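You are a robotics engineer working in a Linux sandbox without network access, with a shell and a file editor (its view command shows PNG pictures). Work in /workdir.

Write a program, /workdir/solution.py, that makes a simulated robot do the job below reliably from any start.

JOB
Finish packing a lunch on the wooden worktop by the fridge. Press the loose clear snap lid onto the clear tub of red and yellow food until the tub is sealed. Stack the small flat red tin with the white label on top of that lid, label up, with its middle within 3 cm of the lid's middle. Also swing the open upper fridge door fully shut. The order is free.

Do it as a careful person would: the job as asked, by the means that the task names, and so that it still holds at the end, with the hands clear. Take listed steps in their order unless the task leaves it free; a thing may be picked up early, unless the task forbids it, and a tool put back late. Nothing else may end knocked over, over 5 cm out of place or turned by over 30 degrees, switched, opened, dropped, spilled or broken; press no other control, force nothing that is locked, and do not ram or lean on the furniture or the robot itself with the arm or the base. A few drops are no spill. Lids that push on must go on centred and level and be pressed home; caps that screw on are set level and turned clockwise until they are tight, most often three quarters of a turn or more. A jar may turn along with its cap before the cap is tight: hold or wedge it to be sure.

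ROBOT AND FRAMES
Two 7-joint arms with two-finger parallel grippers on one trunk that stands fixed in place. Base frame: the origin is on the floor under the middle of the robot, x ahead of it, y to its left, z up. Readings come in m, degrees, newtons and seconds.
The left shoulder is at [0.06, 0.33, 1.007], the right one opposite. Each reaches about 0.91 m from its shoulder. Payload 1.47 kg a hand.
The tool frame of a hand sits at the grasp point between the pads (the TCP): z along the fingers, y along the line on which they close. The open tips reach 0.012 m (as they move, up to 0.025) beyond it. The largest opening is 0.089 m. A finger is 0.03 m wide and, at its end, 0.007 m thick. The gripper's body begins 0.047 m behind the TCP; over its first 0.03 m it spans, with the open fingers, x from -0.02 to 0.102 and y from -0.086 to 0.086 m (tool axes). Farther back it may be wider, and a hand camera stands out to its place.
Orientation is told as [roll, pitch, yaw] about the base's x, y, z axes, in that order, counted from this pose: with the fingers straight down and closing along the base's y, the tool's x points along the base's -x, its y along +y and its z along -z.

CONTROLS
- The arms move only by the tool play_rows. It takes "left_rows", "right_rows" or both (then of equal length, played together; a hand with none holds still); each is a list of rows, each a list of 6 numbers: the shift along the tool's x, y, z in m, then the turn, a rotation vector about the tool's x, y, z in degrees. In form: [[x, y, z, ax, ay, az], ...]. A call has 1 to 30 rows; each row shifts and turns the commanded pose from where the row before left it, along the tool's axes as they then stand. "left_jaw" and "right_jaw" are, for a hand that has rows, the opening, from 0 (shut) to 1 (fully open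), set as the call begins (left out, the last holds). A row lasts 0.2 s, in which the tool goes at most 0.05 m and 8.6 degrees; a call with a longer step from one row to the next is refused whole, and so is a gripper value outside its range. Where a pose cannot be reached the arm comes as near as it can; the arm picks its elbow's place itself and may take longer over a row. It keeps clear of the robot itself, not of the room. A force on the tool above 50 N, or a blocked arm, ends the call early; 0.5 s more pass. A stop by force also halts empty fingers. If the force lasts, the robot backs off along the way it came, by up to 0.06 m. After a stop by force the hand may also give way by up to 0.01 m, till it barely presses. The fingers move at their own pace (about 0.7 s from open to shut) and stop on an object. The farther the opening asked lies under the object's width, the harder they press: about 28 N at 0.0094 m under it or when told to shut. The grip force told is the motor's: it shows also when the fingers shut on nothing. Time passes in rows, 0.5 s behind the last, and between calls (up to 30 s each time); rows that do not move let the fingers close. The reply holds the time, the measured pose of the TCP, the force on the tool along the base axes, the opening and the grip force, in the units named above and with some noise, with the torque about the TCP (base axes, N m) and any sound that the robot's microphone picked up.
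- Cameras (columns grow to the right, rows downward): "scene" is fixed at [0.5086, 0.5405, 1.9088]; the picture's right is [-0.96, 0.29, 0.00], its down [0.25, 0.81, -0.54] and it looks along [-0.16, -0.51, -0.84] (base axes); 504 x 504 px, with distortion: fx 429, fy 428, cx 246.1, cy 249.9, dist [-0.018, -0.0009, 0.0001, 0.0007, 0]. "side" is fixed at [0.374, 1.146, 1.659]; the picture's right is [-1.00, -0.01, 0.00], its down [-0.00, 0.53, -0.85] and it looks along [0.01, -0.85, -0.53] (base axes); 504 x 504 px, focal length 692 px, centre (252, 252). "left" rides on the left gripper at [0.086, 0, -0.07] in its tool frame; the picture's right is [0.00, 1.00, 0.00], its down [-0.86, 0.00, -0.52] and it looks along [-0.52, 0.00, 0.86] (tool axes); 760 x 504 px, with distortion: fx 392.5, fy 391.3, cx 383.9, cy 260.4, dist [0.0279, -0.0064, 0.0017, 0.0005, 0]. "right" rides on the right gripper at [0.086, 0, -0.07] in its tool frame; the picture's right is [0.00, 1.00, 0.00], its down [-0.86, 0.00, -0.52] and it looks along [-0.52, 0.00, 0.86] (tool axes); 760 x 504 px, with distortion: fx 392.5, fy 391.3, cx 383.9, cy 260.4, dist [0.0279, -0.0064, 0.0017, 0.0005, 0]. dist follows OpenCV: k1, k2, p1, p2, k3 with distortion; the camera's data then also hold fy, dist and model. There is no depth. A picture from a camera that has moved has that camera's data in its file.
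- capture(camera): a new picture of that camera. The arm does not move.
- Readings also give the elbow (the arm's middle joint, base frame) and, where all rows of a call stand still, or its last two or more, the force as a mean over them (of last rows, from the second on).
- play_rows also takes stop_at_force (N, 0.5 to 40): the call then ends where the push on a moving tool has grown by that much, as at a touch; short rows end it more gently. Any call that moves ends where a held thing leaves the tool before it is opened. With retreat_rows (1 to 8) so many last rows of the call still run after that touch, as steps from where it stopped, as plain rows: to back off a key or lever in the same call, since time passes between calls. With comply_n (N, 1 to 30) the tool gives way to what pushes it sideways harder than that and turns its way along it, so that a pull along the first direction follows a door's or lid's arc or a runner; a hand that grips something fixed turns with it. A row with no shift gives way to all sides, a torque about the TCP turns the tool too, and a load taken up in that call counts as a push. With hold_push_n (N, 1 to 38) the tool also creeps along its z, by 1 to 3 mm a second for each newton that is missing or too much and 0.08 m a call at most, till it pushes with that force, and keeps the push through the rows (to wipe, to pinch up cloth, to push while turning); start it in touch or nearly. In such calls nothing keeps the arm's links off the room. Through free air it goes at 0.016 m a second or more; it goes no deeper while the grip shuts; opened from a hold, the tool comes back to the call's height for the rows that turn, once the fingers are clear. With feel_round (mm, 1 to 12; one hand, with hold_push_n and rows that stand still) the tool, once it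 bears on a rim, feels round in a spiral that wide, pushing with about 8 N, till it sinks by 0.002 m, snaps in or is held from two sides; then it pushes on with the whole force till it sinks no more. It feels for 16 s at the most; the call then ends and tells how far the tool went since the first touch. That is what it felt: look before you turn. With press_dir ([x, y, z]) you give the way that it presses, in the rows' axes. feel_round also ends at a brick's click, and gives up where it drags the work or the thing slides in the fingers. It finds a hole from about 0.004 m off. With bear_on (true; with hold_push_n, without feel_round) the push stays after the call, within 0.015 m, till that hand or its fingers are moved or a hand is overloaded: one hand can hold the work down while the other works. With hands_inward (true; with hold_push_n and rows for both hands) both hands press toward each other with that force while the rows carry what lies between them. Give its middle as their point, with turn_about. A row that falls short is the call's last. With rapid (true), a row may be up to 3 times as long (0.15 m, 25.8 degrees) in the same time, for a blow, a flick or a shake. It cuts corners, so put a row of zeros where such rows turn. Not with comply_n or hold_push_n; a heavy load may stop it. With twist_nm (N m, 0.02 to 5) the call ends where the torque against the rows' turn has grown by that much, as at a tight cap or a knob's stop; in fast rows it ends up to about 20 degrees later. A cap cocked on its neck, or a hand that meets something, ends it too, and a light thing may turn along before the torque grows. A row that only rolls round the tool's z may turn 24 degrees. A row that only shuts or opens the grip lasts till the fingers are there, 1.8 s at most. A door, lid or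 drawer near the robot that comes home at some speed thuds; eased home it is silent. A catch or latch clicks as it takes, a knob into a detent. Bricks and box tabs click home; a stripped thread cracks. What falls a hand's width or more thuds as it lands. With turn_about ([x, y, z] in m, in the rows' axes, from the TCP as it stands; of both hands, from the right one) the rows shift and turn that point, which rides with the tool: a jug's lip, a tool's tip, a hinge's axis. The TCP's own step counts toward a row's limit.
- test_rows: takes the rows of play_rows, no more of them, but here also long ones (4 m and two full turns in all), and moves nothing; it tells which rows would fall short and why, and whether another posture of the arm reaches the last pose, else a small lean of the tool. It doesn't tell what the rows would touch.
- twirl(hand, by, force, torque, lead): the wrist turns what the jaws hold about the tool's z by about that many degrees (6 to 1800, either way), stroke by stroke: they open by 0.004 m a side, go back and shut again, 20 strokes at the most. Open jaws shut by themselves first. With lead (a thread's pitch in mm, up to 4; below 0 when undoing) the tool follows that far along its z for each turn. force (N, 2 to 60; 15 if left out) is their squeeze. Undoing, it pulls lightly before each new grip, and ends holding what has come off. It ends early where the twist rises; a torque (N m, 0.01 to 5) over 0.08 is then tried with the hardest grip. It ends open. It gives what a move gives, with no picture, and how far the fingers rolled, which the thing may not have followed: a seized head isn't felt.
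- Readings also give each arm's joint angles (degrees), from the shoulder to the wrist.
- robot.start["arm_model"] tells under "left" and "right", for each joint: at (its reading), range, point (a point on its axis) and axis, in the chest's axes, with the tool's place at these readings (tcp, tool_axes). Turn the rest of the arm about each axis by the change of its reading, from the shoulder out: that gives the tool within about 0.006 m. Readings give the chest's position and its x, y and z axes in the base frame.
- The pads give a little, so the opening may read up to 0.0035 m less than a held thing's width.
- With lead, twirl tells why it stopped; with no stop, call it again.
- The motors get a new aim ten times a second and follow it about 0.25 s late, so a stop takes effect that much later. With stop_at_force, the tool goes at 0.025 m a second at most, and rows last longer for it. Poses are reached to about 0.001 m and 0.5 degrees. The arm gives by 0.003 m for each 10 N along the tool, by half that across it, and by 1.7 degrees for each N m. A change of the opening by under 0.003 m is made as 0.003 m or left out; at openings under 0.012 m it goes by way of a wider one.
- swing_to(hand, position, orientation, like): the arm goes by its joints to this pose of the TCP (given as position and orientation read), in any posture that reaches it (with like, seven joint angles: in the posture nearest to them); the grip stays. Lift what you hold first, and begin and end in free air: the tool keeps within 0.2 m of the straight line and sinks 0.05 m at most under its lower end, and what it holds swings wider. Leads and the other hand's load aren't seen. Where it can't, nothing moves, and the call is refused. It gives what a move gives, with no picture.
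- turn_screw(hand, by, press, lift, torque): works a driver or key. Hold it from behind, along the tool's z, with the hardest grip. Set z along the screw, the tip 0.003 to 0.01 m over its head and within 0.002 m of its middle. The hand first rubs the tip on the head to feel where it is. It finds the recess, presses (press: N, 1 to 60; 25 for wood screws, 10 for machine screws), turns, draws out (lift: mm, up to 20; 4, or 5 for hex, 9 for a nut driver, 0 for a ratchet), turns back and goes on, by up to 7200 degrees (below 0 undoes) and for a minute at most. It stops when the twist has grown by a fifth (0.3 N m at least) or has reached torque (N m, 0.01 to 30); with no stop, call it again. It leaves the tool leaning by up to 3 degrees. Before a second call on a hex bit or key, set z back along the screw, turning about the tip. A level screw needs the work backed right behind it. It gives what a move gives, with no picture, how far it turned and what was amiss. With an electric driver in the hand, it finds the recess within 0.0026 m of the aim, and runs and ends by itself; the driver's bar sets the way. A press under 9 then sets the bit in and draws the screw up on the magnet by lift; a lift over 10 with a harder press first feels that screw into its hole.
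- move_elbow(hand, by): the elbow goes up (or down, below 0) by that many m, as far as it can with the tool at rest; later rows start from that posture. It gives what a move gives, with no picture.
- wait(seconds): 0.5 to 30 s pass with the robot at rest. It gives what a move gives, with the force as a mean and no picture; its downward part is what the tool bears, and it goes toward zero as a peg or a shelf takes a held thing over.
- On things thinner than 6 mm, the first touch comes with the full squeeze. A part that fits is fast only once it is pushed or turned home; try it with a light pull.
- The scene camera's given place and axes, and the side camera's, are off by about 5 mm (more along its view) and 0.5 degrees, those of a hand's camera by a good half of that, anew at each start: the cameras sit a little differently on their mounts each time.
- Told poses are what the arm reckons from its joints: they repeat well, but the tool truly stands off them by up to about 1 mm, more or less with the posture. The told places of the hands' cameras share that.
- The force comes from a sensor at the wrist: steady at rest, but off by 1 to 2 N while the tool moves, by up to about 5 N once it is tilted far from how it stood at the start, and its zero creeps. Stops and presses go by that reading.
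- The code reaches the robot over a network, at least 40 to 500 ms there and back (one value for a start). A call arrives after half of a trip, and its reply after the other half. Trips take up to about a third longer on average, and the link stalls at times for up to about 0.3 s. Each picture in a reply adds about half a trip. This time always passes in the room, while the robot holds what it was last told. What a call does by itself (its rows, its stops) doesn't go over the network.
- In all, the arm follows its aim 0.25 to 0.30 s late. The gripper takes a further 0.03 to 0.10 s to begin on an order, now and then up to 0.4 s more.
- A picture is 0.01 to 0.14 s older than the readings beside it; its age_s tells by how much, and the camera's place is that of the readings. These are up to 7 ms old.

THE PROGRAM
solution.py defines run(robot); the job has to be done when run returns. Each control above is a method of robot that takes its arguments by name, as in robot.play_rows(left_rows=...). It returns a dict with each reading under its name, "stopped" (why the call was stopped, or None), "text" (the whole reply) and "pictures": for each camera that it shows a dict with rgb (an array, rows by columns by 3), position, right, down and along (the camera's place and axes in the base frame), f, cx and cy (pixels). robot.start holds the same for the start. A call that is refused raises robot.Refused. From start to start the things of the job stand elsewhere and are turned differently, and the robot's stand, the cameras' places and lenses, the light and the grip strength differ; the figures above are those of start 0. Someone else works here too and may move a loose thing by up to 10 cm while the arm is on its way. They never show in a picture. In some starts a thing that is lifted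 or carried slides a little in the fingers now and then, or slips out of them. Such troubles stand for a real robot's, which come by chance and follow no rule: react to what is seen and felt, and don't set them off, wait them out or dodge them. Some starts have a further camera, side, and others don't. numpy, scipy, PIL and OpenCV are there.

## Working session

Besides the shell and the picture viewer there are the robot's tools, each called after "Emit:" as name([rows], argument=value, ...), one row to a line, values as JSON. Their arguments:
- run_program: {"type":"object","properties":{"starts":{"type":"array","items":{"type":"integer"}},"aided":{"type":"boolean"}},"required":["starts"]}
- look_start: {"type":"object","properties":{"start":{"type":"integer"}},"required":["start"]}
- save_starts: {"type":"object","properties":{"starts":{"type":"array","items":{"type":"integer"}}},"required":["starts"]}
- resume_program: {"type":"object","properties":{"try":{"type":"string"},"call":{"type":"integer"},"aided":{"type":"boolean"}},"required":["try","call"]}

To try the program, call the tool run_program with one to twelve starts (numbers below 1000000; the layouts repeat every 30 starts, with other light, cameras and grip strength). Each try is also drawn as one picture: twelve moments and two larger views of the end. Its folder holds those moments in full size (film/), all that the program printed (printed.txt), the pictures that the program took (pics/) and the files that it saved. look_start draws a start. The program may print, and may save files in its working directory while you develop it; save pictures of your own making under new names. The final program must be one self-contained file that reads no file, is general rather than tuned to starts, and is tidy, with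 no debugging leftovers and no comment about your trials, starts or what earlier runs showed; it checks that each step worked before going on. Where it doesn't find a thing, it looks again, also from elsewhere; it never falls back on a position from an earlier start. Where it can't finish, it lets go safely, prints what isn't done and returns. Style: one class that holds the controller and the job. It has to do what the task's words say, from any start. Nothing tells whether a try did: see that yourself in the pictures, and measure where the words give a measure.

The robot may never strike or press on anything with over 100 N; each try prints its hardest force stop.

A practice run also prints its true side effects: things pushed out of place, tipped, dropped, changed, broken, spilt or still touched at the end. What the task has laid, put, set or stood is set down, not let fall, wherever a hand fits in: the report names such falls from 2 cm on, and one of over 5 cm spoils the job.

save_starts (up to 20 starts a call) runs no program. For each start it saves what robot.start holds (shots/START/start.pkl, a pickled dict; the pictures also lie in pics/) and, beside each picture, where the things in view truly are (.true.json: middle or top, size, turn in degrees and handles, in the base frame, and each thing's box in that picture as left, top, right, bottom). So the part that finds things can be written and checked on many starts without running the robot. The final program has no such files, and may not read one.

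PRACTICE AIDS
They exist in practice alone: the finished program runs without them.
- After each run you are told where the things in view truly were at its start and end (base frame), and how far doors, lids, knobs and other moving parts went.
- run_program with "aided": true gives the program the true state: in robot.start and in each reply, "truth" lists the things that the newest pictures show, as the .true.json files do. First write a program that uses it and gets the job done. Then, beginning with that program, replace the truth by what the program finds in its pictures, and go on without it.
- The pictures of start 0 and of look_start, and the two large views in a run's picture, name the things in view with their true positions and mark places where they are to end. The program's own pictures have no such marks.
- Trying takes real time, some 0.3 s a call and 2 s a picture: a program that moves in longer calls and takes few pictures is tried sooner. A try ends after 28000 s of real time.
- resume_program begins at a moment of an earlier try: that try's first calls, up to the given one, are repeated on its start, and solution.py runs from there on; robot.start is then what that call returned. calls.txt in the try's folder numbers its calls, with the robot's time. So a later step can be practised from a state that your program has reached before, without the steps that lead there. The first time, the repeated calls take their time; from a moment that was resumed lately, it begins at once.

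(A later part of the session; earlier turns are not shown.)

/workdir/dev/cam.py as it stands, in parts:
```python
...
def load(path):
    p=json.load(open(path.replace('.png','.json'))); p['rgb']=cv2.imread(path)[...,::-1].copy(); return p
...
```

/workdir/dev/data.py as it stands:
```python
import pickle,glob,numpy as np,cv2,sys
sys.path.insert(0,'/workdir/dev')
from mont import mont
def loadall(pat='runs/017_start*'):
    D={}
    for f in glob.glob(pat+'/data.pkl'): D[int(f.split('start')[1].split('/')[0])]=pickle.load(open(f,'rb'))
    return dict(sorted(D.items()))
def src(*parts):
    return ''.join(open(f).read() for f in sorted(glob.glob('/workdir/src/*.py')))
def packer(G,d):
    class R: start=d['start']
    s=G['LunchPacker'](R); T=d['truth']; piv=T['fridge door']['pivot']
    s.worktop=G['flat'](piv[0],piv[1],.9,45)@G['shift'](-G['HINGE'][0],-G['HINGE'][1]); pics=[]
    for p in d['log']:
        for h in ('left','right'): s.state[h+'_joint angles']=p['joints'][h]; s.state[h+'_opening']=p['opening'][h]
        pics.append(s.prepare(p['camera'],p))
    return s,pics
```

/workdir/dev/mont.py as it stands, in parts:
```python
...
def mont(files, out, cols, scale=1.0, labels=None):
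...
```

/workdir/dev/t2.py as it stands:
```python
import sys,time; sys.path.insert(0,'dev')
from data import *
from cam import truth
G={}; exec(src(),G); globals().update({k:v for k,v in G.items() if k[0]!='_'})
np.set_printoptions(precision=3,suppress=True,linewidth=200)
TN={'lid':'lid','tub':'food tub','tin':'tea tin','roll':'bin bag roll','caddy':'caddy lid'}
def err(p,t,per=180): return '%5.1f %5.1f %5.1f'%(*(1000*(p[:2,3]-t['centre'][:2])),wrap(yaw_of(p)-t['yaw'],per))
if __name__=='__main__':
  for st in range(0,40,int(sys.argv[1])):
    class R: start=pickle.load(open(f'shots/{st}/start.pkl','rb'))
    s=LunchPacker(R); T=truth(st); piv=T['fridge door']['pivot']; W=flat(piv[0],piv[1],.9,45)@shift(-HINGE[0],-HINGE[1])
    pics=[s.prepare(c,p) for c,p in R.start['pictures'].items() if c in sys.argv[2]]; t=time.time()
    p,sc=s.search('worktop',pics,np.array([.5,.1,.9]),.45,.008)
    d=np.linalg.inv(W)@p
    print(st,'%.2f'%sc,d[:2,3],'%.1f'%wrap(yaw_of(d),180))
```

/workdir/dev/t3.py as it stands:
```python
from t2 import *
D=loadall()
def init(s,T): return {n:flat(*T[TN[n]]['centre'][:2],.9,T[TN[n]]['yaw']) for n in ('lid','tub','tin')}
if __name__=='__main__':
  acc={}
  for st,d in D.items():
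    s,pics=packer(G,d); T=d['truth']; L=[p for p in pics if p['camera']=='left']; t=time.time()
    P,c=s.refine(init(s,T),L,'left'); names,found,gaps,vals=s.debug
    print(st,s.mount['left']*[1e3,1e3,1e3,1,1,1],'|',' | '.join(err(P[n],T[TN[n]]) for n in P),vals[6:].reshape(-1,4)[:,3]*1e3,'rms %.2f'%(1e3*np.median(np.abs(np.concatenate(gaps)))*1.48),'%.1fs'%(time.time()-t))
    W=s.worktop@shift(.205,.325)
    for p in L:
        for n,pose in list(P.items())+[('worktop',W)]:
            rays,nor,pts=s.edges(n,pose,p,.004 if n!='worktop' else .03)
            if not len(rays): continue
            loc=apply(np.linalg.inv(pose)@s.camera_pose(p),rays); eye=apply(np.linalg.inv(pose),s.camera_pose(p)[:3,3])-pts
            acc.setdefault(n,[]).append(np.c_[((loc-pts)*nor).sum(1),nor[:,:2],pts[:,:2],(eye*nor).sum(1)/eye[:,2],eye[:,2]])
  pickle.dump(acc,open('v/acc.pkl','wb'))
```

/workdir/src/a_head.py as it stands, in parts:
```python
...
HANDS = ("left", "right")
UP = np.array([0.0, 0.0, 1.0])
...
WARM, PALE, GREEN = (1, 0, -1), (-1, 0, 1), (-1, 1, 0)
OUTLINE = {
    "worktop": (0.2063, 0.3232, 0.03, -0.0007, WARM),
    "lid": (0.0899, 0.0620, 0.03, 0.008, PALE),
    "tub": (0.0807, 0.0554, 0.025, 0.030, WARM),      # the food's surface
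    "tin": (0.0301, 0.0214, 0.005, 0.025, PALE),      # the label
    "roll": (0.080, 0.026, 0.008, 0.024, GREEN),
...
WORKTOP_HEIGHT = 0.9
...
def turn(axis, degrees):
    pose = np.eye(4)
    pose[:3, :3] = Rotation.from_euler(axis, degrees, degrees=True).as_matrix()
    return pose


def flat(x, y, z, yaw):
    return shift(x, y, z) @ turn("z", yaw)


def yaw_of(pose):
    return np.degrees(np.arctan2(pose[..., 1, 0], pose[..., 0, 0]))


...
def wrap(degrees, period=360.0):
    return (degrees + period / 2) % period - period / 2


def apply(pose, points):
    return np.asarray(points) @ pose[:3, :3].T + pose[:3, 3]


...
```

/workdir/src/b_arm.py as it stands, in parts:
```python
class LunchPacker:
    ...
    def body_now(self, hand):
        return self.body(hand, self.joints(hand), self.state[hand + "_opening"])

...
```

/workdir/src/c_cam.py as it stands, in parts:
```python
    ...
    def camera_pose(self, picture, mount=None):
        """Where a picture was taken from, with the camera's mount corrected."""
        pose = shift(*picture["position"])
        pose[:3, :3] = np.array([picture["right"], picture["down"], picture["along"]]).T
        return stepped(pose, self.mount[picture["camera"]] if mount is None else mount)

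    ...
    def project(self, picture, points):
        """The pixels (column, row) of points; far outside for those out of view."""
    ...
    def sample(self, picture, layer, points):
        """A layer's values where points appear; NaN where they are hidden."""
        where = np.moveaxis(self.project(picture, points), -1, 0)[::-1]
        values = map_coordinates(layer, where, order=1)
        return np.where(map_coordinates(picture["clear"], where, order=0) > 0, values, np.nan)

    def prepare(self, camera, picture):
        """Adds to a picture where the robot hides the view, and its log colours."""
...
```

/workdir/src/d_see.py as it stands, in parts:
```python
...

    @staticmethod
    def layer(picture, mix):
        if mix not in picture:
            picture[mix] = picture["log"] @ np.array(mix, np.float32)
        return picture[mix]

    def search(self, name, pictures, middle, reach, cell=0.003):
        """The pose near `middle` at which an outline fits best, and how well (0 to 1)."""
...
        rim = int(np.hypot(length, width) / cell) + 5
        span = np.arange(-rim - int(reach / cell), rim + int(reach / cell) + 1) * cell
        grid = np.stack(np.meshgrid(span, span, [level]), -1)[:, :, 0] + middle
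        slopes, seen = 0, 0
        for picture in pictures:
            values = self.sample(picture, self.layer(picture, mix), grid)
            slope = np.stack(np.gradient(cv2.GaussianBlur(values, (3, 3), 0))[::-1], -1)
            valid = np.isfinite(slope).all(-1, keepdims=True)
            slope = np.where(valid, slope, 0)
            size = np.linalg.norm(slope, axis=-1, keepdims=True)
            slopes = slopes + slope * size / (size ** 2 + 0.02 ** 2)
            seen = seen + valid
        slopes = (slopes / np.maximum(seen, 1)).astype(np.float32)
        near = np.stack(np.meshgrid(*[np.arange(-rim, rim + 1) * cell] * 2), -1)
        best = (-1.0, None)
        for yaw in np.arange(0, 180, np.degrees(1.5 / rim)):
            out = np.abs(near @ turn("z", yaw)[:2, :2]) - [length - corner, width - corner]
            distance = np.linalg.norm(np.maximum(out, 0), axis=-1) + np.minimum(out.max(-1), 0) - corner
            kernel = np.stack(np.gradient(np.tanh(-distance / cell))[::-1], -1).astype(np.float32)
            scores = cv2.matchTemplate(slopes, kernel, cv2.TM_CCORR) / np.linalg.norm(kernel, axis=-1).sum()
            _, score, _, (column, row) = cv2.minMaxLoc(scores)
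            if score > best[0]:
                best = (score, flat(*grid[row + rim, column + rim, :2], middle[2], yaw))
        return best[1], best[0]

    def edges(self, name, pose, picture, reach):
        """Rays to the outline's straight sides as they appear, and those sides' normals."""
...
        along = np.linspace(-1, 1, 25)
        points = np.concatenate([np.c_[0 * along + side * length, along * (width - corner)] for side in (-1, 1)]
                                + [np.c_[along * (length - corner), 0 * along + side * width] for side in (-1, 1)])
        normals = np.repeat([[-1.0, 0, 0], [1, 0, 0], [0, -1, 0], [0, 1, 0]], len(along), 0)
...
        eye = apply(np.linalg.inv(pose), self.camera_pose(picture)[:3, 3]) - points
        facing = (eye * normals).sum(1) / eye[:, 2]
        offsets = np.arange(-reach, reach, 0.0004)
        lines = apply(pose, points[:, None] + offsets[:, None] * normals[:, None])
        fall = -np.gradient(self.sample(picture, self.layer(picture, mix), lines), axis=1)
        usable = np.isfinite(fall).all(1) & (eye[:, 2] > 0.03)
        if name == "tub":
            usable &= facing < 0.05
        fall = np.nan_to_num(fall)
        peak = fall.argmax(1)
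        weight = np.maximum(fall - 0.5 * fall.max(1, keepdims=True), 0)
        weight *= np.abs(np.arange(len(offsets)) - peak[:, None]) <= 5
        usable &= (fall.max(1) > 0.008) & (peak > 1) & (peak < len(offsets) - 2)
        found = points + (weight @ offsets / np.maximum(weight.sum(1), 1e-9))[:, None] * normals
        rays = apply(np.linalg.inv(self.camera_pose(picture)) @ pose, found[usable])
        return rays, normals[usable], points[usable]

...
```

```bash
cd /workdir; python3 - <<'EOF'
s=open('src/d_see.py').read()
a=s.index('    def search('); b=s.index('    def edges(')
s=s[:a]+'''    @staticmethod
    def best_match(name, field, grid, shape):
        """Slides an outline over a map of a level grid: its best pose and score.

        `shape` turns the distances from the outline, in cells, into the template.
        """
        length, width, corner, level, _ = OUTLINE[name]
        cell = grid[0, 1, 0] - grid[0, 0, 0]
        rim = int(np.hypot(length, width) / cell) + 5
        near = np.stack(np.meshgrid(*[np.arange(-rim, rim + 1) * cell] * 2), -1)
        best = (None, -1.0)
        for yaw in np.arange(0, 180, np.degrees(1.5 / rim)):
            out = np.abs(near @ turn("z", yaw)[:2, :2]) - [length - corner, width - corner]
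            distance = np.linalg.norm(np.maximum(out, 0), axis=-1) + np.minimum(out.max(-1), 0) - corner
            template = shape(distance / cell).astype(np.float32)
            scores = cv2.matchTemplate(field.astype(np.float32), template, cv2.TM_CCORR)
            _, score, _, (column, row) = cv2.minMaxLoc(scores / np.linalg.norm(template, axis=-1).sum())
            if score > best[1]:
                best = (flat(*(grid[row + rim, column + rim] - level * UP), yaw), score)
        return best

    @staticmethod
    def grid(name, middle, reach, cell):
        """Points at an outline's level that hold it wherever it is within reach."""
        count = int((np.hypot(*OUTLINE[name][:2]) + reach) / cell) + 6
        span = np.arange(-count, count + 1) * cell
        return np.stack(np.meshgrid(span, span, [OUTLINE[name][3]]), -1)[:, :, 0] + middle

    def search_worktop(self, picture):
        """The worktop as the patch that is warmer in colour than the white arms."""
        arms = np.concatenate([self.body_now(hand)[self.arms[hand]["link"].size // 6:18, :3] for hand in HANDS])
        columns, rows = self.project(picture, arms).round().astype(int).T
        shown = (np.minimum(columns, rows) >= 0) & (columns < picture["log"].shape[1]) & (rows < picture["log"].shape[0])
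        white = np.median(picture["log"][rows[shown], columns[shown]] if shown.sum() > 3
                          else picture["log"].reshape(-1, 3), axis=0)
        colour = picture["log"] - white
        wood = (colour @ WARM > 0.22) & (colour.mean(2) > -1.4)
        grid = self.grid("worktop", [0.5, 0.1, WORKTOP_HEIGHT], 0.4, 0.008)
        field = np.nan_to_num(self.sample(picture, 2.0 * wood - 1, grid))
        return self.best_match("worktop", field, grid,
                               lambda distance: np.where(distance < 0, 1.0, -1.0 * (distance < 5))[..., None])

    def search(self, name, pictures, middle, reach):
        """The pose near `middle` at which a thing's outline fits best, and how well (up to 1)."""
        grid = self.grid(name, middle, reach, 0.003)
        slopes, seen = 0, 0
        for picture in pictures:
            values = self.sample(picture, self.layer(picture, OUTLINE[name][4]), grid)
            slope = np.stack(np.gradient(cv2.GaussianBlur(values, (3, 3), 0)), -1)
            valid = np.isfinite(slope).all(-1, keepdims=True)
            slope = np.where(valid, slope, 0)
            size = np.linalg.norm(slope, axis=-1, keepdims=True)
            slopes = slopes + slope * size / (size ** 2 + 0.02 ** 2)
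            seen = seen + valid
        return self.best_match(name, slopes / np.maximum(seen, 1), grid,
                               lambda distance: np.stack(np.gradient(np.tanh(-distance)), -1))

'''+s[b:]
open('src/d_see.py','w').write(s)
s=open('dev/t2.py').read()
s=s.replace("s.search('worktop',pics,np.array([.5,.1,.9]),.45,.008)","s.search_worktop(pics[0])")
open('dev/t2.py','w').write(s)
EOF
cd dev; python3 t2.py 1 scene | paste - - - -
cat > t6.py <<'EOF'
from t3 import *
for st,d in D.items():
    s,pics=packer(G,d); T=d['truth']; out=[]; t=time.time()
    L=[p for p in pics if p['tag']=='over' and p['camera'] in sys.argv[1]]
    for n in TN:
        p,sc=s.search(n,L,s.worktop[:3,3],.36); e=np.linalg.norm(p[:2,3]-T[TN[n]]['centre'][:2])
        out.append('%s %.2f %3.0f %3.0f'%(n,sc,e*1e3,wrap(yaw_of(p)-T[TN[n]]['yaw'],90 if n=='caddy' else 180)))
    print(st,' | '.join(out),'%.1fs'%(time.time()-t))
EOF
python3 t6.py left; python3 t6.py scene
```

```text
0 0.59 [-0.     0.001] -0.4	1 0.57 [-0.005 -0.056] -0.4	2 0.62 [ 0.005 -0.005] -0.4	3 0.61 [ 0.    -0.004] -0.4
4 0.38 [ 0.068 -0.061] -21.9	5 0.60 [-0.016 -0.01 ] -0.4	6 0.54 [ 0.005 -0.061] -0.4	7 0.60 [-0.     0.001] -0.4
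8 0.61 [ 0.    -0.051] -0.4	9 0.57 [-0.006 -0.061] -0.4	10 0.56 [ 0.005 -0.005] -0.4	11 0.59 [-0.007 -0.017] -0.4
12 0.54 [0.017 0.   ] -0.4	13 0.59 [-0.017 -0.005] -0.4	14 0.60 [-0.001 -0.011] -0.4	15 0.60 [ 0.006 -0.01 ] -0.4
16 0.54 [-0.006 -0.061] -0.4	17 0.55 [-0.     0.001] 1.3	18 0.61 [-0.006 -0.039] -0.4	19 0.59 [-0.017 -0.005] -0.4
20 0.39 [ 0.096 -0.016] -18.6	21 0.35 [ 0.09  -0.135] 29.4	22 0.63 [ 0.005 -0.016] -0.4	23 0.59 [ 0.016 -0.005] -0.4
24 0.61 [-0.017 -0.005] -0.4	25 0.58 [-0.   -0.01] -0.4	26 0.47 [-0.     0.001] -0.4	27 0.57 [ 0.005 -0.017] -0.4
28 0.59 [-0.006 -0.016] -0.4	29 0.59 [ 0.005 -0.016] -0.4	30 0.58 [ 0.005 -0.061] -0.4	31 0.62 [0.    0.006] -0.4
32 0.56 [-0.012 -0.01 ] -0.4	33 0.64 [ 0.    -0.015] -0.4	34 0.58 [ 0.    -0.027] -0.4	35 0.51 [ 0.    -0.015] -0.4
36 0.58 [ 0.005 -0.005] -0.4	37 0.61 [-0.006 -0.027] -0.4	38 0.56 [0.    0.006] -0.4	39 0.59 [-0.    -0.022] -0.4
0 lid 0.77   3  -1 | tub 0.81   2   1 | tin 0.84   2   1 | roll 0.92   1   0 | caddy 0.78   5   0 2.2s
1 lid 0.77   1   1 | tub 0.88   1  -0 | tin 0.86   2   2 | roll 0.93   4   0 | caddy 0.75   3   0 2.2s
3 lid 0.58   1   3 | tub 0.68   7   2 | tin 0.78 164 -47 | roll 0.90   7   0 | caddy 0.67   4  -3 2.4s
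4 lid 0.51   3   3 | tub 0.70   3   1 | tin 0.73 186  -4 | roll 0.90   5  -2 | caddy 0.55   8  -1 2.4s
6 lid 0.64   2   1 | tub 0.82   4   2 | tin 0.77 375  15 | roll 0.91   6   0 | caddy 0.67   5  -2 2.3s
8 lid 0.67   2   1 | tub 0.84   3  -0 | tin 0.78 301 -37 | roll 0.91   7   0 | caddy 0.65  14  -1 2.2s
9 lid 0.59   2   1 | tub 0.84   1  -1 | tin 0.76 270 -32 | roll 0.92   3   0 | caddy 0.61   2  -3 2.1s
12 lid 0.64   3  -1 | tub 0.74   4   1 | tin 0.87   2   2 | roll 0.88   7   0 | caddy 0.50   7   0 2.4s
17 lid 0.73   1  -1 | tub 0.75   4   0 | tin 0.79   3  -0 | roll 0.90   3   0 | caddy 0.71   3  -1 2.6s
21 lid 0.65   1  -1 | tub 0.85   1   1 | tin 0.83   1   1 | roll 0.92   3   0 | caddy 0.71   2  -1 2.5s
25 lid 0.69   2  -1 | tub 0.76   2  -1 | tin 0.77 292   8 | roll 0.90   2   0 | caddy 0.76   5   2 2.5s
28 lid 0.74   1   1 | tub 0.80   3   1 | tin 0.84   2   3 | roll 0.91   6   0 | caddy 0.59   2  -1 2.2s
0 lid 0.87  10  -1 | tub 0.62 250  -6 | tin 0.88 260  66 | roll 0.98   7   0 | caddy 0.94   8   0 2.0s
1 lid 0.82   2   1 | tub 0.80  13  -0 | tin 0.93   5   2 | roll 0.98   6   0 | caddy 0.90   3  -1 2.2s
3 lid 0.81   7   1 | tub 0.89   4   0 | tin 0.91   4   2 | roll 0.98   6   0 | caddy 0.90   5   0 2.3s
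4 lid 0.86  14  -1 | tub 0.84  18   1 | tin 0.82 253  -4 | roll 0.96  24   0 | caddy 0.65 277 -10 2.3s
6 lid 0.81  11   1 | tub 0.76  11  -1 | tin 0.80 434  15 | roll 0.98  10   0 | caddy 0.81  12   0 2.3s
8 lid 0.86   7  -1 | tub 0.78   7  -0 | tin 0.83 353 -31 | roll 0.97  10   0 | caddy 0.93   5  -1 2.2s
9 lid 0.83   6   1 | tub 0.81  10  -1 | tin 0.91   6  -1 | roll 0.98   9   0 | caddy 0.89   5   0 2.1s
12 lid 0.71  18  -1 | tub 0.73  27  -2 | tin 0.90  18   2 | roll 0.97  13   0 | caddy 0.80  20  -1 2.1s
17 lid 0.82   4   1 | tub 0.75 238  12 | tin 0.91   3  -0 | roll 0.98   3   0 | caddy 0.89   3  -1 2.3s
21 lid 0.35  17  -1 | tub 0.31 222  90 | tin 0.48 351 -83 | roll 0.52  12  -2 | caddy 0.27 259  -1 2.3s
25 lid 0.84   8   1 | tub 0.65 309  -6 | tin 0.92   7  -2 | roll 0.90   9   3 | caddy 0.94   7   0 2.3s
28 lid 0.81   4  -1 | tub 0.73   5  -1 | tin 0.91   8   3 | roll 0.98   4   0 | caddy 0.92   6   0 2.2s
```

```bash
cd /workdir/dev; cat > t7.py <<'EOF'
from t2 import *
ims=[]
for st in (4,20,21,6):
    class R: start=pickle.load(open(f'shots/{st}/start.pkl','rb'))
    s=LunchPacker(R); p=s.prepare('scene',R.start['pictures']['scene']); 
    im=p['rgb'][...,::-1].copy(); w=s.layer(p,WARM)
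    ims+=[im,cv2.cvtColor(np.clip(80+250*w,0,255).astype(np.uint8),cv2.COLOR_GRAY2BGR)]
mont(ims,'v/a.png',4,.7)
EOF
python3 t7.py
```

```text
(no output)
```

View /workdir/v/a.png

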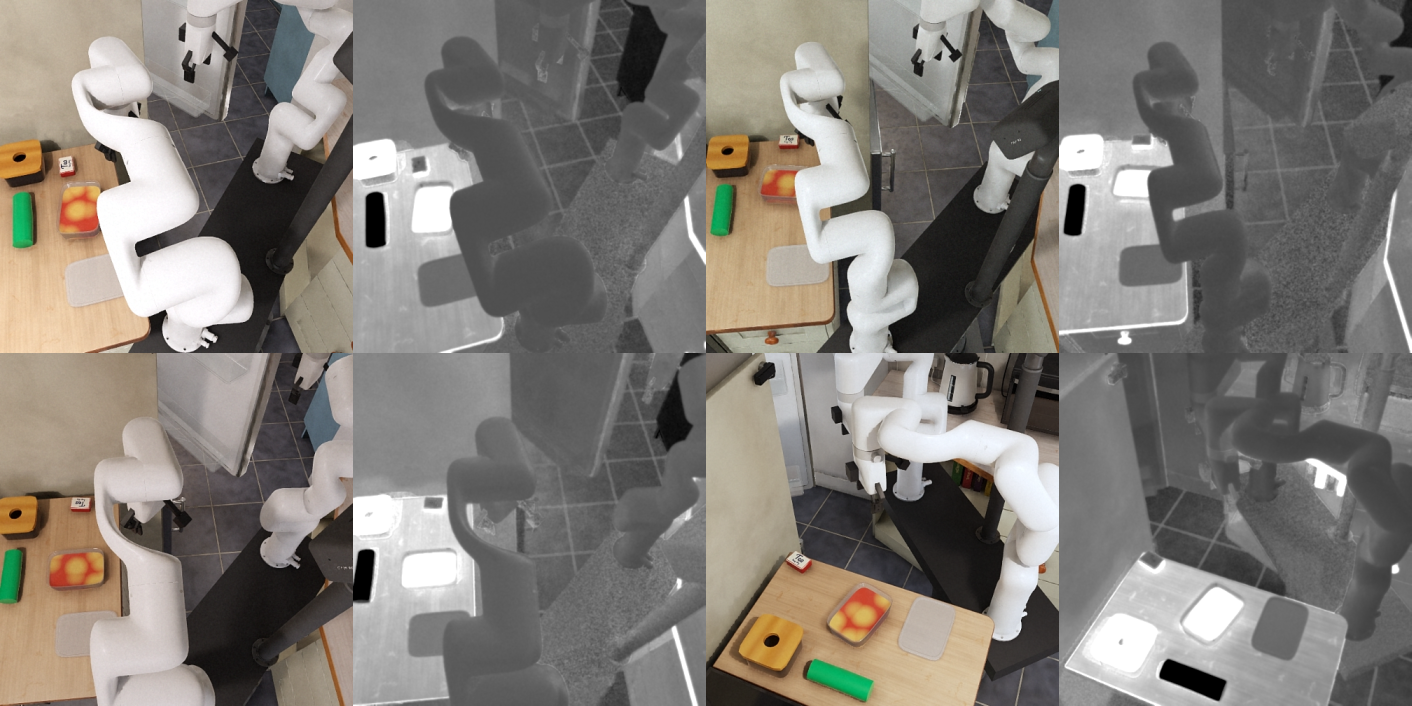

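```bash
cd /workdir; cat > src/d_see.py <<'EOF'
    # -------------------------------------------------------------- seeing

    @staticmethod
    def layer(picture, mix):
        if mix not in picture:
            picture[mix] = picture["log"] @ np.array(mix, np.float32)
        return picture[mix]

    def beside_wood(self, picture):
        """A picture's log colours, counted from those of the worktop's wood."""
        if "wood" not in picture:
            spots = apply(self.worktop, np.mgrid[-0.19:0.19:20j, -0.3:0.3:30j, 0:0:1j].reshape(3, -1).T)
            colours = np.stack([self.sample(picture, picture["log"][..., k], spots) for k in range(3)], 1)
            colours = colours[np.isfinite(colours[:, 0])]
            picture["wood"] = np.median(colours if len(colours) > 20 else picture["log"].reshape(-1, 3), axis=0)
        return picture["log"] - picture["wood"]

    def marker(self, name, picture):
        """The pixels whose colour tells a thing from the others, and the share it has of them."""
        colour = self.beside_wood(picture)
        light, warm, red = colour.mean(2), colour @ WARM, -(colour @ GREEN)
        if name == "tin":
            paper = cv2.morphologyEx(light, cv2.MORPH_CLOSE, np.ones((9, 9), np.uint8))
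            return (paper - light > 0.3) & (paper > -0.6) & (warm < -0.15) & (np.abs(red) < 0.3), 0.06
        return {"lid": ((warm < -0.08) & (light > -0.8) & (red > -0.4), 0.7),
                "tub": (red > 0.3, 0.2),
                "roll": (red < -0.5, 0.7),
                "caddy": ((warm > 0.25) & (red < 0.3), 0.7)}[name]

    @staticmethod
    def grid(name, middle, reach, cell):
        """Points at an outline's level that hold it wherever it is within reach."""
        count = int((np.hypot(*OUTLINE[name][:2]) + reach) / cell) + 6
        span = np.arange(-count, count + 1) * cell
        return np.stack(np.meshgrid(span, span, [OUTLINE[name][3]]), -1)[:, :, 0] + middle

    def top_view(self, pictures, layers, grid):
        """The mean of the pictures' layers on a grid; zero where none of them shows it."""
        values = np.array([self.sample(picture, layer.astype(np.float32), grid)
                           for picture, layer in zip(pictures, layers)])
        return np.nansum(values, 0) / np.maximum(np.isfinite(values).sum(0), 1)

    @staticmethod
    def best_match(name, field, grid, shape, weight=None):
        """Slides an outline over a map of the grid: its best pose and score.

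        `shape` turns the distances from the outline, in cells, into the template.
        """
        length, width, corner, level, _ = OUTLINE[name]
        cell = grid[0, 1, 0] - grid[0, 0, 0]
        rim = int(np.hypot(length, width) / cell) + 5
        near = np.stack(np.meshgrid(*[np.arange(-rim, rim + 1) * cell] * 2), -1)
        weight = 1.0 if weight is None else weight[rim:-rim, rim:-rim]
        best = (None, -1.0)
        for yaw in np.arange(0, 180, np.degrees(1.5 / rim)):
            out = np.abs(near @ turn("z", yaw)[:2, :2]) - [length - corner, width - corner]
            distance = np.linalg.norm(np.maximum(out, 0), axis=-1) + np.minimum(out.max(-1), 0) - corner
            template = shape(distance / cell).astype(np.float32)
            scores = cv2.matchTemplate(field.astype(np.float32), template, cv2.TM_CCORR) * weight
            _, score, _, (column, row) = cv2.minMaxLoc(scores / np.linalg.norm(template, axis=-1).sum())
            if score > best[1]:
                best = (flat(*(grid[row + rim, column + rim] - level * UP), yaw), score)
        return best

    def search_worktop(self, pictures):
        """The worktop as a patch of wood, which is warmer in colour than the white arms."""
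        layers = []
        for picture in pictures:
            if self.worktop is None:
                arms = np.concatenate([self.body_now(hand)[4:18, :3] for hand in HANDS])
                picture = dict(picture, clear=np.ones_like(picture["clear"])), picture
                white = np.nanmedian([self.sample(picture[0], picture[1]["log"][..., k], arms) for k in range(3)], axis=1)
                colour = picture[1]["log"] - white - [0.0, -0.25, -0.55]
            else:
                colour = self.beside_wood(picture)
            layers.append(np.clip(np.minimum(colour @ WARM + 0.22, colour.mean(2) + 1.0) / 0.1, -1, 1))
        grid = self.grid("worktop", [0.5, 0.1, WORKTOP_HEIGHT], 0.4, 0.008)
        pose, score = self.best_match("worktop", self.top_view(pictures, layers, grid), grid,
                                      lambda distance: np.where(distance < 0, 1.0, -1.0 * (distance < 5))[..., None])
        return (pose if pose[:2, 0] @ pose[:2, 3] > 0 else pose @ turn("z", 180)), score

    def search(self, name, pictures, middle, reach):
        """The pose near `middle` at which a thing fits best, and how well (up to 1)."""
        grid = self.grid(name, middle, reach, 0.003)
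        slopes, seen = 0, 0
        for picture in pictures:
            values = self.sample(picture, self.layer(picture, OUTLINE[name][4]), grid)
            slope = np.stack(np.gradient(cv2.GaussianBlur(values, (3, 3), 0)), -1)
            valid = np.isfinite(slope).all(-1, keepdims=True)
            slope = np.where(valid, slope, 0)
            size = np.linalg.norm(slope, axis=-1, keepdims=True)
            slopes = slopes + slope * size / (size ** 2 + 0.02 ** 2)
            seen = seen + valid
        marks, shares = zip(*[self.marker(name, picture) for picture in pictures])
        across = int(OUTLINE[name][1] / 0.003) * 2 - 1
        weight = cv2.blur(self.top_view(pictures, marks, grid), (across, across)) / shares[0]
        return self.best_match(name, slopes / np.maximum(seen, 1), grid,
                               lambda distance: np.stack(np.gradient(np.tanh(-distance)), -1), np.minimum(weight, 1))

    def edges(self, name, pose, picture, reach):
        """Rays to where an outline's straight sides appear, with their normals and places on it."""
        length, width, corner, level, mix = OUTLINE[name]
        along = np.linspace(-1, 1, 25)
        points = np.concatenate([np.c_[0 * along + side * length, along * (width - corner)] for side in (-1, 1)]
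                                + [np.c_[along * (length - corner), 0 * along + side * width] for side in (-1, 1)])
        normals = np.repeat([[-1.0, 0, 0], [1, 0, 0], [0, -1, 0], [0, 1, 0]], len(along), 0)
        points = np.c_[points, np.full(len(points), level)]
        eye = apply(np.linalg.inv(pose), self.camera_pose(picture)[:3, 3]) - points
        offsets = np.arange(-reach, reach, 0.0004)
        lines = apply(pose, points[:, None] + offsets[:, None] * normals[:, None])
        fall = -np.gradient(self.sample(picture, self.layer(picture, mix), lines), axis=1)
        usable = np.isfinite(fall).all(1) & (eye[:, 2] > 0.03)
        if name in ("tub", "worktop"):  # not where the wall or the side is seen, too
            usable &= (eye * normals).sum(1) < 0.05 * eye[:, 2]
        fall = np.nan_to_num(fall)
        peak = fall.argmax(1)
        weight = np.maximum(fall - 0.5 * fall.max(1, keepdims=True), 0)
        weight *= np.abs(np.arange(len(offsets)) - peak[:, None]) <= 5
        usable &= (fall.max(1) > 0.008) & (peak > 1) & (peak < len(offsets) - 2)
        found = points + (weight @ offsets / np.maximum(weight.sum(1), 1e-9))[:, None] * normals
        rays = apply(np.linalg.inv(self.camera_pose(picture)) @ pose, found[usable])
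        return rays, normals[usable], points[usable]

    def refine(self, poses, pictures, calibrate=None):
        """Fits the outlines of several things to the pictures, and one camera's mount with them.

        Returns their poses and, for each, the share of its outline that was confirmed.
        """
        names, poses = list(poses), dict(poses)
        for reach in (0.012, 0.006, 0.0035):
            found = [(k, picture, *self.edges(name, poses[name], picture, reach))
                     for k, name in enumerate(names) for picture in pictures]

            def misfits(values):
                moves = values[6:].reshape(-1, 4)
                inverse = [np.linalg.inv(poses[name] @ flat(x, y, 0, yaw)) for name, (x, y, yaw, _) in zip(names, moves)]
                eyes = {id(picture): self.camera_pose(picture, values[:6] if picture["camera"] == calibrate else None)
                        for picture in pictures}
                gaps = []
                for k, picture, rays, normals, points in found:
                    eye = inverse[k] @ eyes[id(picture)]
                    sight = rays @ eye[:3, :3].T
                    hits = eye[:3, 3] + sight * ((points[:, 2] - eye[2, 3]) / sight[:, 2])[:, None]
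                    gaps.append(((hits - points) * normals).sum(1) - moves[k, 3])
                return gaps

            def residuals(values):
                gaps = np.concatenate(misfits(values)) / (reach / 7)
                prior = np.r_[[0.003] * 3, [0.35] * 3, [0.02, 0.02, 10, 0.0003] * len(names)]
                return np.r_[0.4 * np.sign(gaps) * np.sqrt(np.log1p(gaps ** 2)), values / prior]

            first = np.r_[self.mount.get(calibrate, np.zeros(6)), np.zeros(4 * len(names))]
            values = least_squares(residuals, first, x_scale="jac", max_nfev=15).x
            gaps = misfits(values)
            for name, (x, y, yaw, _) in zip(names, values[6:].reshape(-1, 4)):
                poses[name] = poses[name] @ flat(x, y, 0, yaw)
            if calibrate:
                self.mount[calibrate] = values[:6]
        confirmed = {name: set() for name in names}
        for (k, _, _, _, points), gap in zip(found, gaps):
            confirmed[names[k]] |= {tuple(point[:2]) for point in points[np.abs(gap) < 0.0012]}
        return poses, {name: len(points) / 100 for name, points in confirmed.items()}

EOF
cd dev; sed -i 's/s.search_worktop(pics\[0\])/s.search_worktop(pics)/' t2.py; python3 t2.py 1 scene | paste - - - -
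cat > t6.py <<'EOF'
from t3 import *
for st,d in D.items():
    s,pics=packer(G,d); T=d['truth']; out=[]; t=time.time()
    L=[p for p in pics if p['tag']=='over' and p['camera'] in sys.argv[1]]; W=s.worktop; P={}
    if sys.argv[1]=='left':
        s.worktop=W@flat(.08,-.1,0,25); s.worktop,sc=s.search_worktop(L); out.append('top %.2f'%sc); P['worktop']=s.worktop
    for n in TN:
        p,sc=s.search(n,L,W[:3,3],.36); e=np.linalg.norm(p[:2,3]-T[TN[n]]['centre'][:2])
        if n in ('lid','tub','tin'): P[n]=p
        out.append('%s %.2f %3.0f %3.0f'%(n,sc,e*1e3,wrap(yaw_of(p)-T[TN[n]]['yaw'],90 if n=='caddy' else 180)))
    print(st,' | '.join(out),'%.1fs'%(time.time()-t))
    if sys.argv[1]=='left':
        P,c=s.refine(P,L,'left'); w=np.linalg.inv(W)@P['worktop']
        print('     ',(s.mount['left']*[1e3,1e3,1e3,1,1,1]).round(1),' | '.join(err(P[n],T[TN[n]]) for n in ('lid','tub','tin')),(w[:2,3]*1e3).round(1),'%.2f'%yaw_of(w),list(c.values()))
EOF
python3 t6.py left; python3 t6.py scene
```

```text
0 0.42 [-0.    -0.022] -0.4	1 0.57 [-0.005 -0.011] -0.4	2 0.45 [ 0.005 -0.016] -0.4	3 0.39 [ 0.114 -0.117] -89.5
4 0.25 [ 0.136 -0.208] 67.4	5 0.33 [-0.016 -0.032] -0.4	6 0.44 [ 0.005 -0.005] -0.4	7 0.45 [-0.     0.001] -0.4
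8 0.53 [ 0.    -0.051] -0.4	9 0.39 [-0.006 -0.039] -0.4	10 0.35 [ 0.011 -0.033] -5.3	11 0.29 [ 0.112 -0.136] 87.2
12 0.23 [ 0.125 -0.164] 77.3	13 0.27 [-0.017 -0.061] -0.4	14 0.56 [-0.001 -0.011] -0.4	15 0.47 [ 0.006 -0.01 ] -0.4
16 0.46 [-0.006 -0.027] -0.4	17 0.35 [ 0.102 -0.112] -87.8	18 0.32 [-0.006 -0.061] -0.4	19 0.43 [ 0.096 -0.118] -89.5
20 0.26 [ 0.107 -0.016] -20.2	21 0.29 [-0.108 -0.129] 83.9	22 0.40 [ 0.005 -0.005] -0.4	23 0.43 [ 0.016 -0.017] -0.4
24 0.42 [ 0.102 -0.124] -89.5	25 0.44 [ 0.113 -0.124] -89.5	26 0.38 [-0.    -0.044] -0.4	27 0.28 [ 0.005 -0.051] -0.4
28 0.28 [ 0.119 -0.107] -87.8	29 0.36 [ 0.107 -0.152] 82.3	30 0.50 [ 0.005 -0.039] -0.4	31 0.32 [ 0.    -0.005] -0.4
32 0.35 [-0.    -0.033] -3.7	33 0.43 [ 0.    -0.004] -0.4	34 0.35 [-0.113 -0.117] 88.9	35 0.34 [ 0.102 -0.162] 80.6
36 0.39 [0.005 0.007] -0.4	37 0.30 [ 0.113 -0.146] 88.9	38 0.45 [ 0.    -0.005] -0.4	39 0.40 [-0.    -0.044] -0.4
0 top 0.34 | lid 0.77   3  -1 | tub 0.81   2   1 | tin 0.84   2   1 | roll 0.92   1   0 | caddy 0.78   5   0 3.0s
      [ 0.6  1.6 -4.   0.2 -0.2 -0.1]   0.1  -1.6   0.0 |  -0.1  -1.3  -0.2 |  -1.3   0.3   0.3 [  -0.  -230.2] 0.34 [0.39, 1.0, 1.0, 0.95]
1 top 0.33 | lid 0.77   1   1 | tub 0.88   1  -0 | tin 0.86   2   2 | roll 0.93   4   0 | caddy 0.75   3   0 3.1s
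      [-0.2  1.1  0.9 -0.1 -0.   0.1]  -0.3   0.1   0.0 |   0.2   0.4   0.3 |   0.4   2.4  -0.4 [  95.2 -138.7] -96.50 [0.13, 1.0, 0.99, 0.8]
3 top 0.36 | lid 0.58   1   3 | tub 0.68   7   2 | tin 0.77   4   2 | roll 0.90   7   0 | caddy 0.67   4  -3 3.2s
      [ 2.   0.4  1.1 -0.3  0.1  0.3]   1.9   0.5  -0.1 |   0.7   0.7   0.1 |  -2.0   1.4   0.8 [ 119.7 -113.2] -89.98 [0.46, 0.97, 0.99, 0.93]
4 top 0.28 | lid 0.51   3   3 | tub 0.70   3   1 | tin 0.70   2   1 | roll 0.90   5  -2 | caddy 0.55   8  -1 3.2s
      [ 2.   2.2  0.2 -0.3  0.3 -0. ]  -0.5   0.9  -0.2 |  -0.8   0.9   0.4 |  -2.3  -1.1  -0.3 [   0.6 -227.9] 0.07 [0.38, 1.0, 0.99, 0.73]
6 top 0.33 | lid 0.64   2   1 | tub 0.82   4   2 | tin 0.68   5   0 | roll 0.91   6   0 | caddy 0.67   5  -2 3.3s
      [ 1.   1.   0.9 -0.1 -0.   0.1]   0.2  -0.2   0.1 |   0.4   0.3   0.5 |  -0.9   5.6   0.9 [  54.7 -160.3] -106.87 [0.06, 0.99, 1.0, 0.67]
8 top 0.28 | lid 0.67   2   1 | tub 0.84   3  -0 | tin 0.46   4  -1 | roll 0.91   7   0 | caddy 0.65  14  -1 3.2s
      [0.2 2.3 8.  0.  0.3 0.2]  -0.2  -0.4  -0.1 |   0.3  -0.1   0.2 |   1.4   1.8  -0.4 [   1.  -228.5] 0.43 [0.33, 1.0, 1.0, 0.7]
9 top 0.36 | lid 0.59   2   1 | tub 0.84   1  -1 | tin 0.74   1  -1 | roll 0.92   3   0 | caddy 0.61   2  -3 3.1s
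      [ 0.9  0.5  3.2 -0.4 -0.1  0.1]   0.8   0.8  -0.3 |   0.1   0.4   0.2 |  -1.1   2.1  -0.6 [  -0.4 -228.9] 0.02 [0.36, 0.99, 0.99, 0.81]
12 top 0.37 | lid 0.64   3  -1 | tub 0.74   4   1 | tin 0.87   2   2 | roll 0.88   7   0 | caddy 0.50   7   0 3.1s
      [-2.   1.1  4.4  0.1  0.3  0.2]  -1.9  -0.7  -0.3 |   0.1   0.4  -0.7 |  -3.1  -0.6  -0.2 [  -6.2 -190. ] 33.47 [0.08, 0.8, 0.99, 0.84]
17 top 0.31 | lid 0.73   1  -1 | tub 0.75   4   0 | tin 0.79   3  -0 | roll 0.90   3   0 | caddy 0.71   3  -1 3.2s
      [ 0.1 -1.2  0.3  0.1 -0.1  0.1]  -0.0   0.4   0.0 |  -0.2   0.3  -0.4 |  -3.2   1.0   0.4 [ 104.2 -131.5] -94.74 [0.15, 0.98, 1.0, 0.84]
21 top 0.33 | lid 0.65   1  -1 | tub 0.85   1   1 | tin 0.83   1   1 | roll 0.92   3   0 | caddy 0.71   2  -1 3.1s
      [-0.9 -2.8  3.1 -0.6 -0.1  0.3]   0.8  -0.5  -0.1 |  -0.5  -1.3  -0.0 |  -1.7   1.5  -0.0 [  93.5 -143.2] -96.72 [0.13, 0.99, 0.99, 1.0]
25 top 0.32 | lid 0.69   2  -1 | tub 0.76   2  -1 | tin 0.76   3   3 | roll 0.90   2   0 | caddy 0.76   5   2 3.3s
      [-2.1 -0.2 -1.2 -0.  -0.2  0.1]   0.5  -0.3  -0.3 |   0.1  -0.9  -0.0 |   1.0   0.7  -0.2 [ 100.9 -136.4] -95.33 [0.11, 0.99, 0.99, 0.98]
28 top 0.34 | lid 0.74   1   1 | tub 0.80   3   1 | tin 0.84   2   3 | roll 0.91   6   0 | caddy 0.59   2  -1 3.3s
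      [ 1.6 -1.5  3.7  0.2 -0.1  0.2]   0.4   1.0  -0.1 |  -0.3   0.9  -0.3 |  -1.0   2.5   0.8 [ 108.3 -121.5] -92.57 [0.14, 0.99, 1.0, 0.89]
0 lid 0.87  10  -1 | tub 0.41   6   1 | tin 0.40 531 -25 | roll 0.98   7   0 | caddy 0.94   8   0 2.5s
1 lid 0.82   2   1 | tub 0.80  13  -0 | tin 0.93   5   2 | roll 0.98   6   0 | caddy 0.90   3  -1 2.6s
3 lid 0.81   7   1 | tub 0.89   4   0 | tin 0.91   4   2 | roll 0.98   6   0 | caddy 0.90   5   0 2.5s
4 lid 0.86  14  -1 | tub 0.84  18   1 | tin 0.29 434  -4 | roll 0.96  24   0 | caddy 0.34 266 -12 2.6s
6 lid 0.81  11   1 | tub 0.76  11  -1 | tin 0.69  13   0 | roll 0.98  10   0 | caddy 0.81  12   0 2.6s
8 lid 0.86   7  -1 | tub 0.78   7  -0 | tin 0.40 350  52 | roll 0.97  10   0 | caddy 0.93   5  -1 2.5s
9 lid 0.83   6   1 | tub 0.81  10  -1 | tin 0.91   6  -1 | roll 0.98   9   0 | caddy 0.89   5   0 2.5s
12 lid 0.71  18  -1 | tub 0.73  27  -2 | tin 0.90  18   2 | roll 0.97  13   0 | caddy 0.80  20  -1 2.4s
17 lid 0.82   4   1 | tub 0.62   2   0 | tin 0.91   3  -0 | roll 0.98   3   0 | caddy 0.89   3  -1 2.4s
21 lid 0.34  17  -1 | tub 0.00 132 -86 | tin -0.00 516 -39 | roll 0.52  12  -2 | caddy 0.02 215  29 2.4s
25 lid 0.84   8   1 | tub 0.63   7   1 | tin 0.92   7  -2 | roll 0.90   9   3 | caddy 0.94   7   0 2.6s
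28 lid 0.81   4  -1 | tub 0.73   5  -1 | tin 0.91   8   3 | roll 0.98   4   0 | caddy 0.92   6   0 2.6s
```

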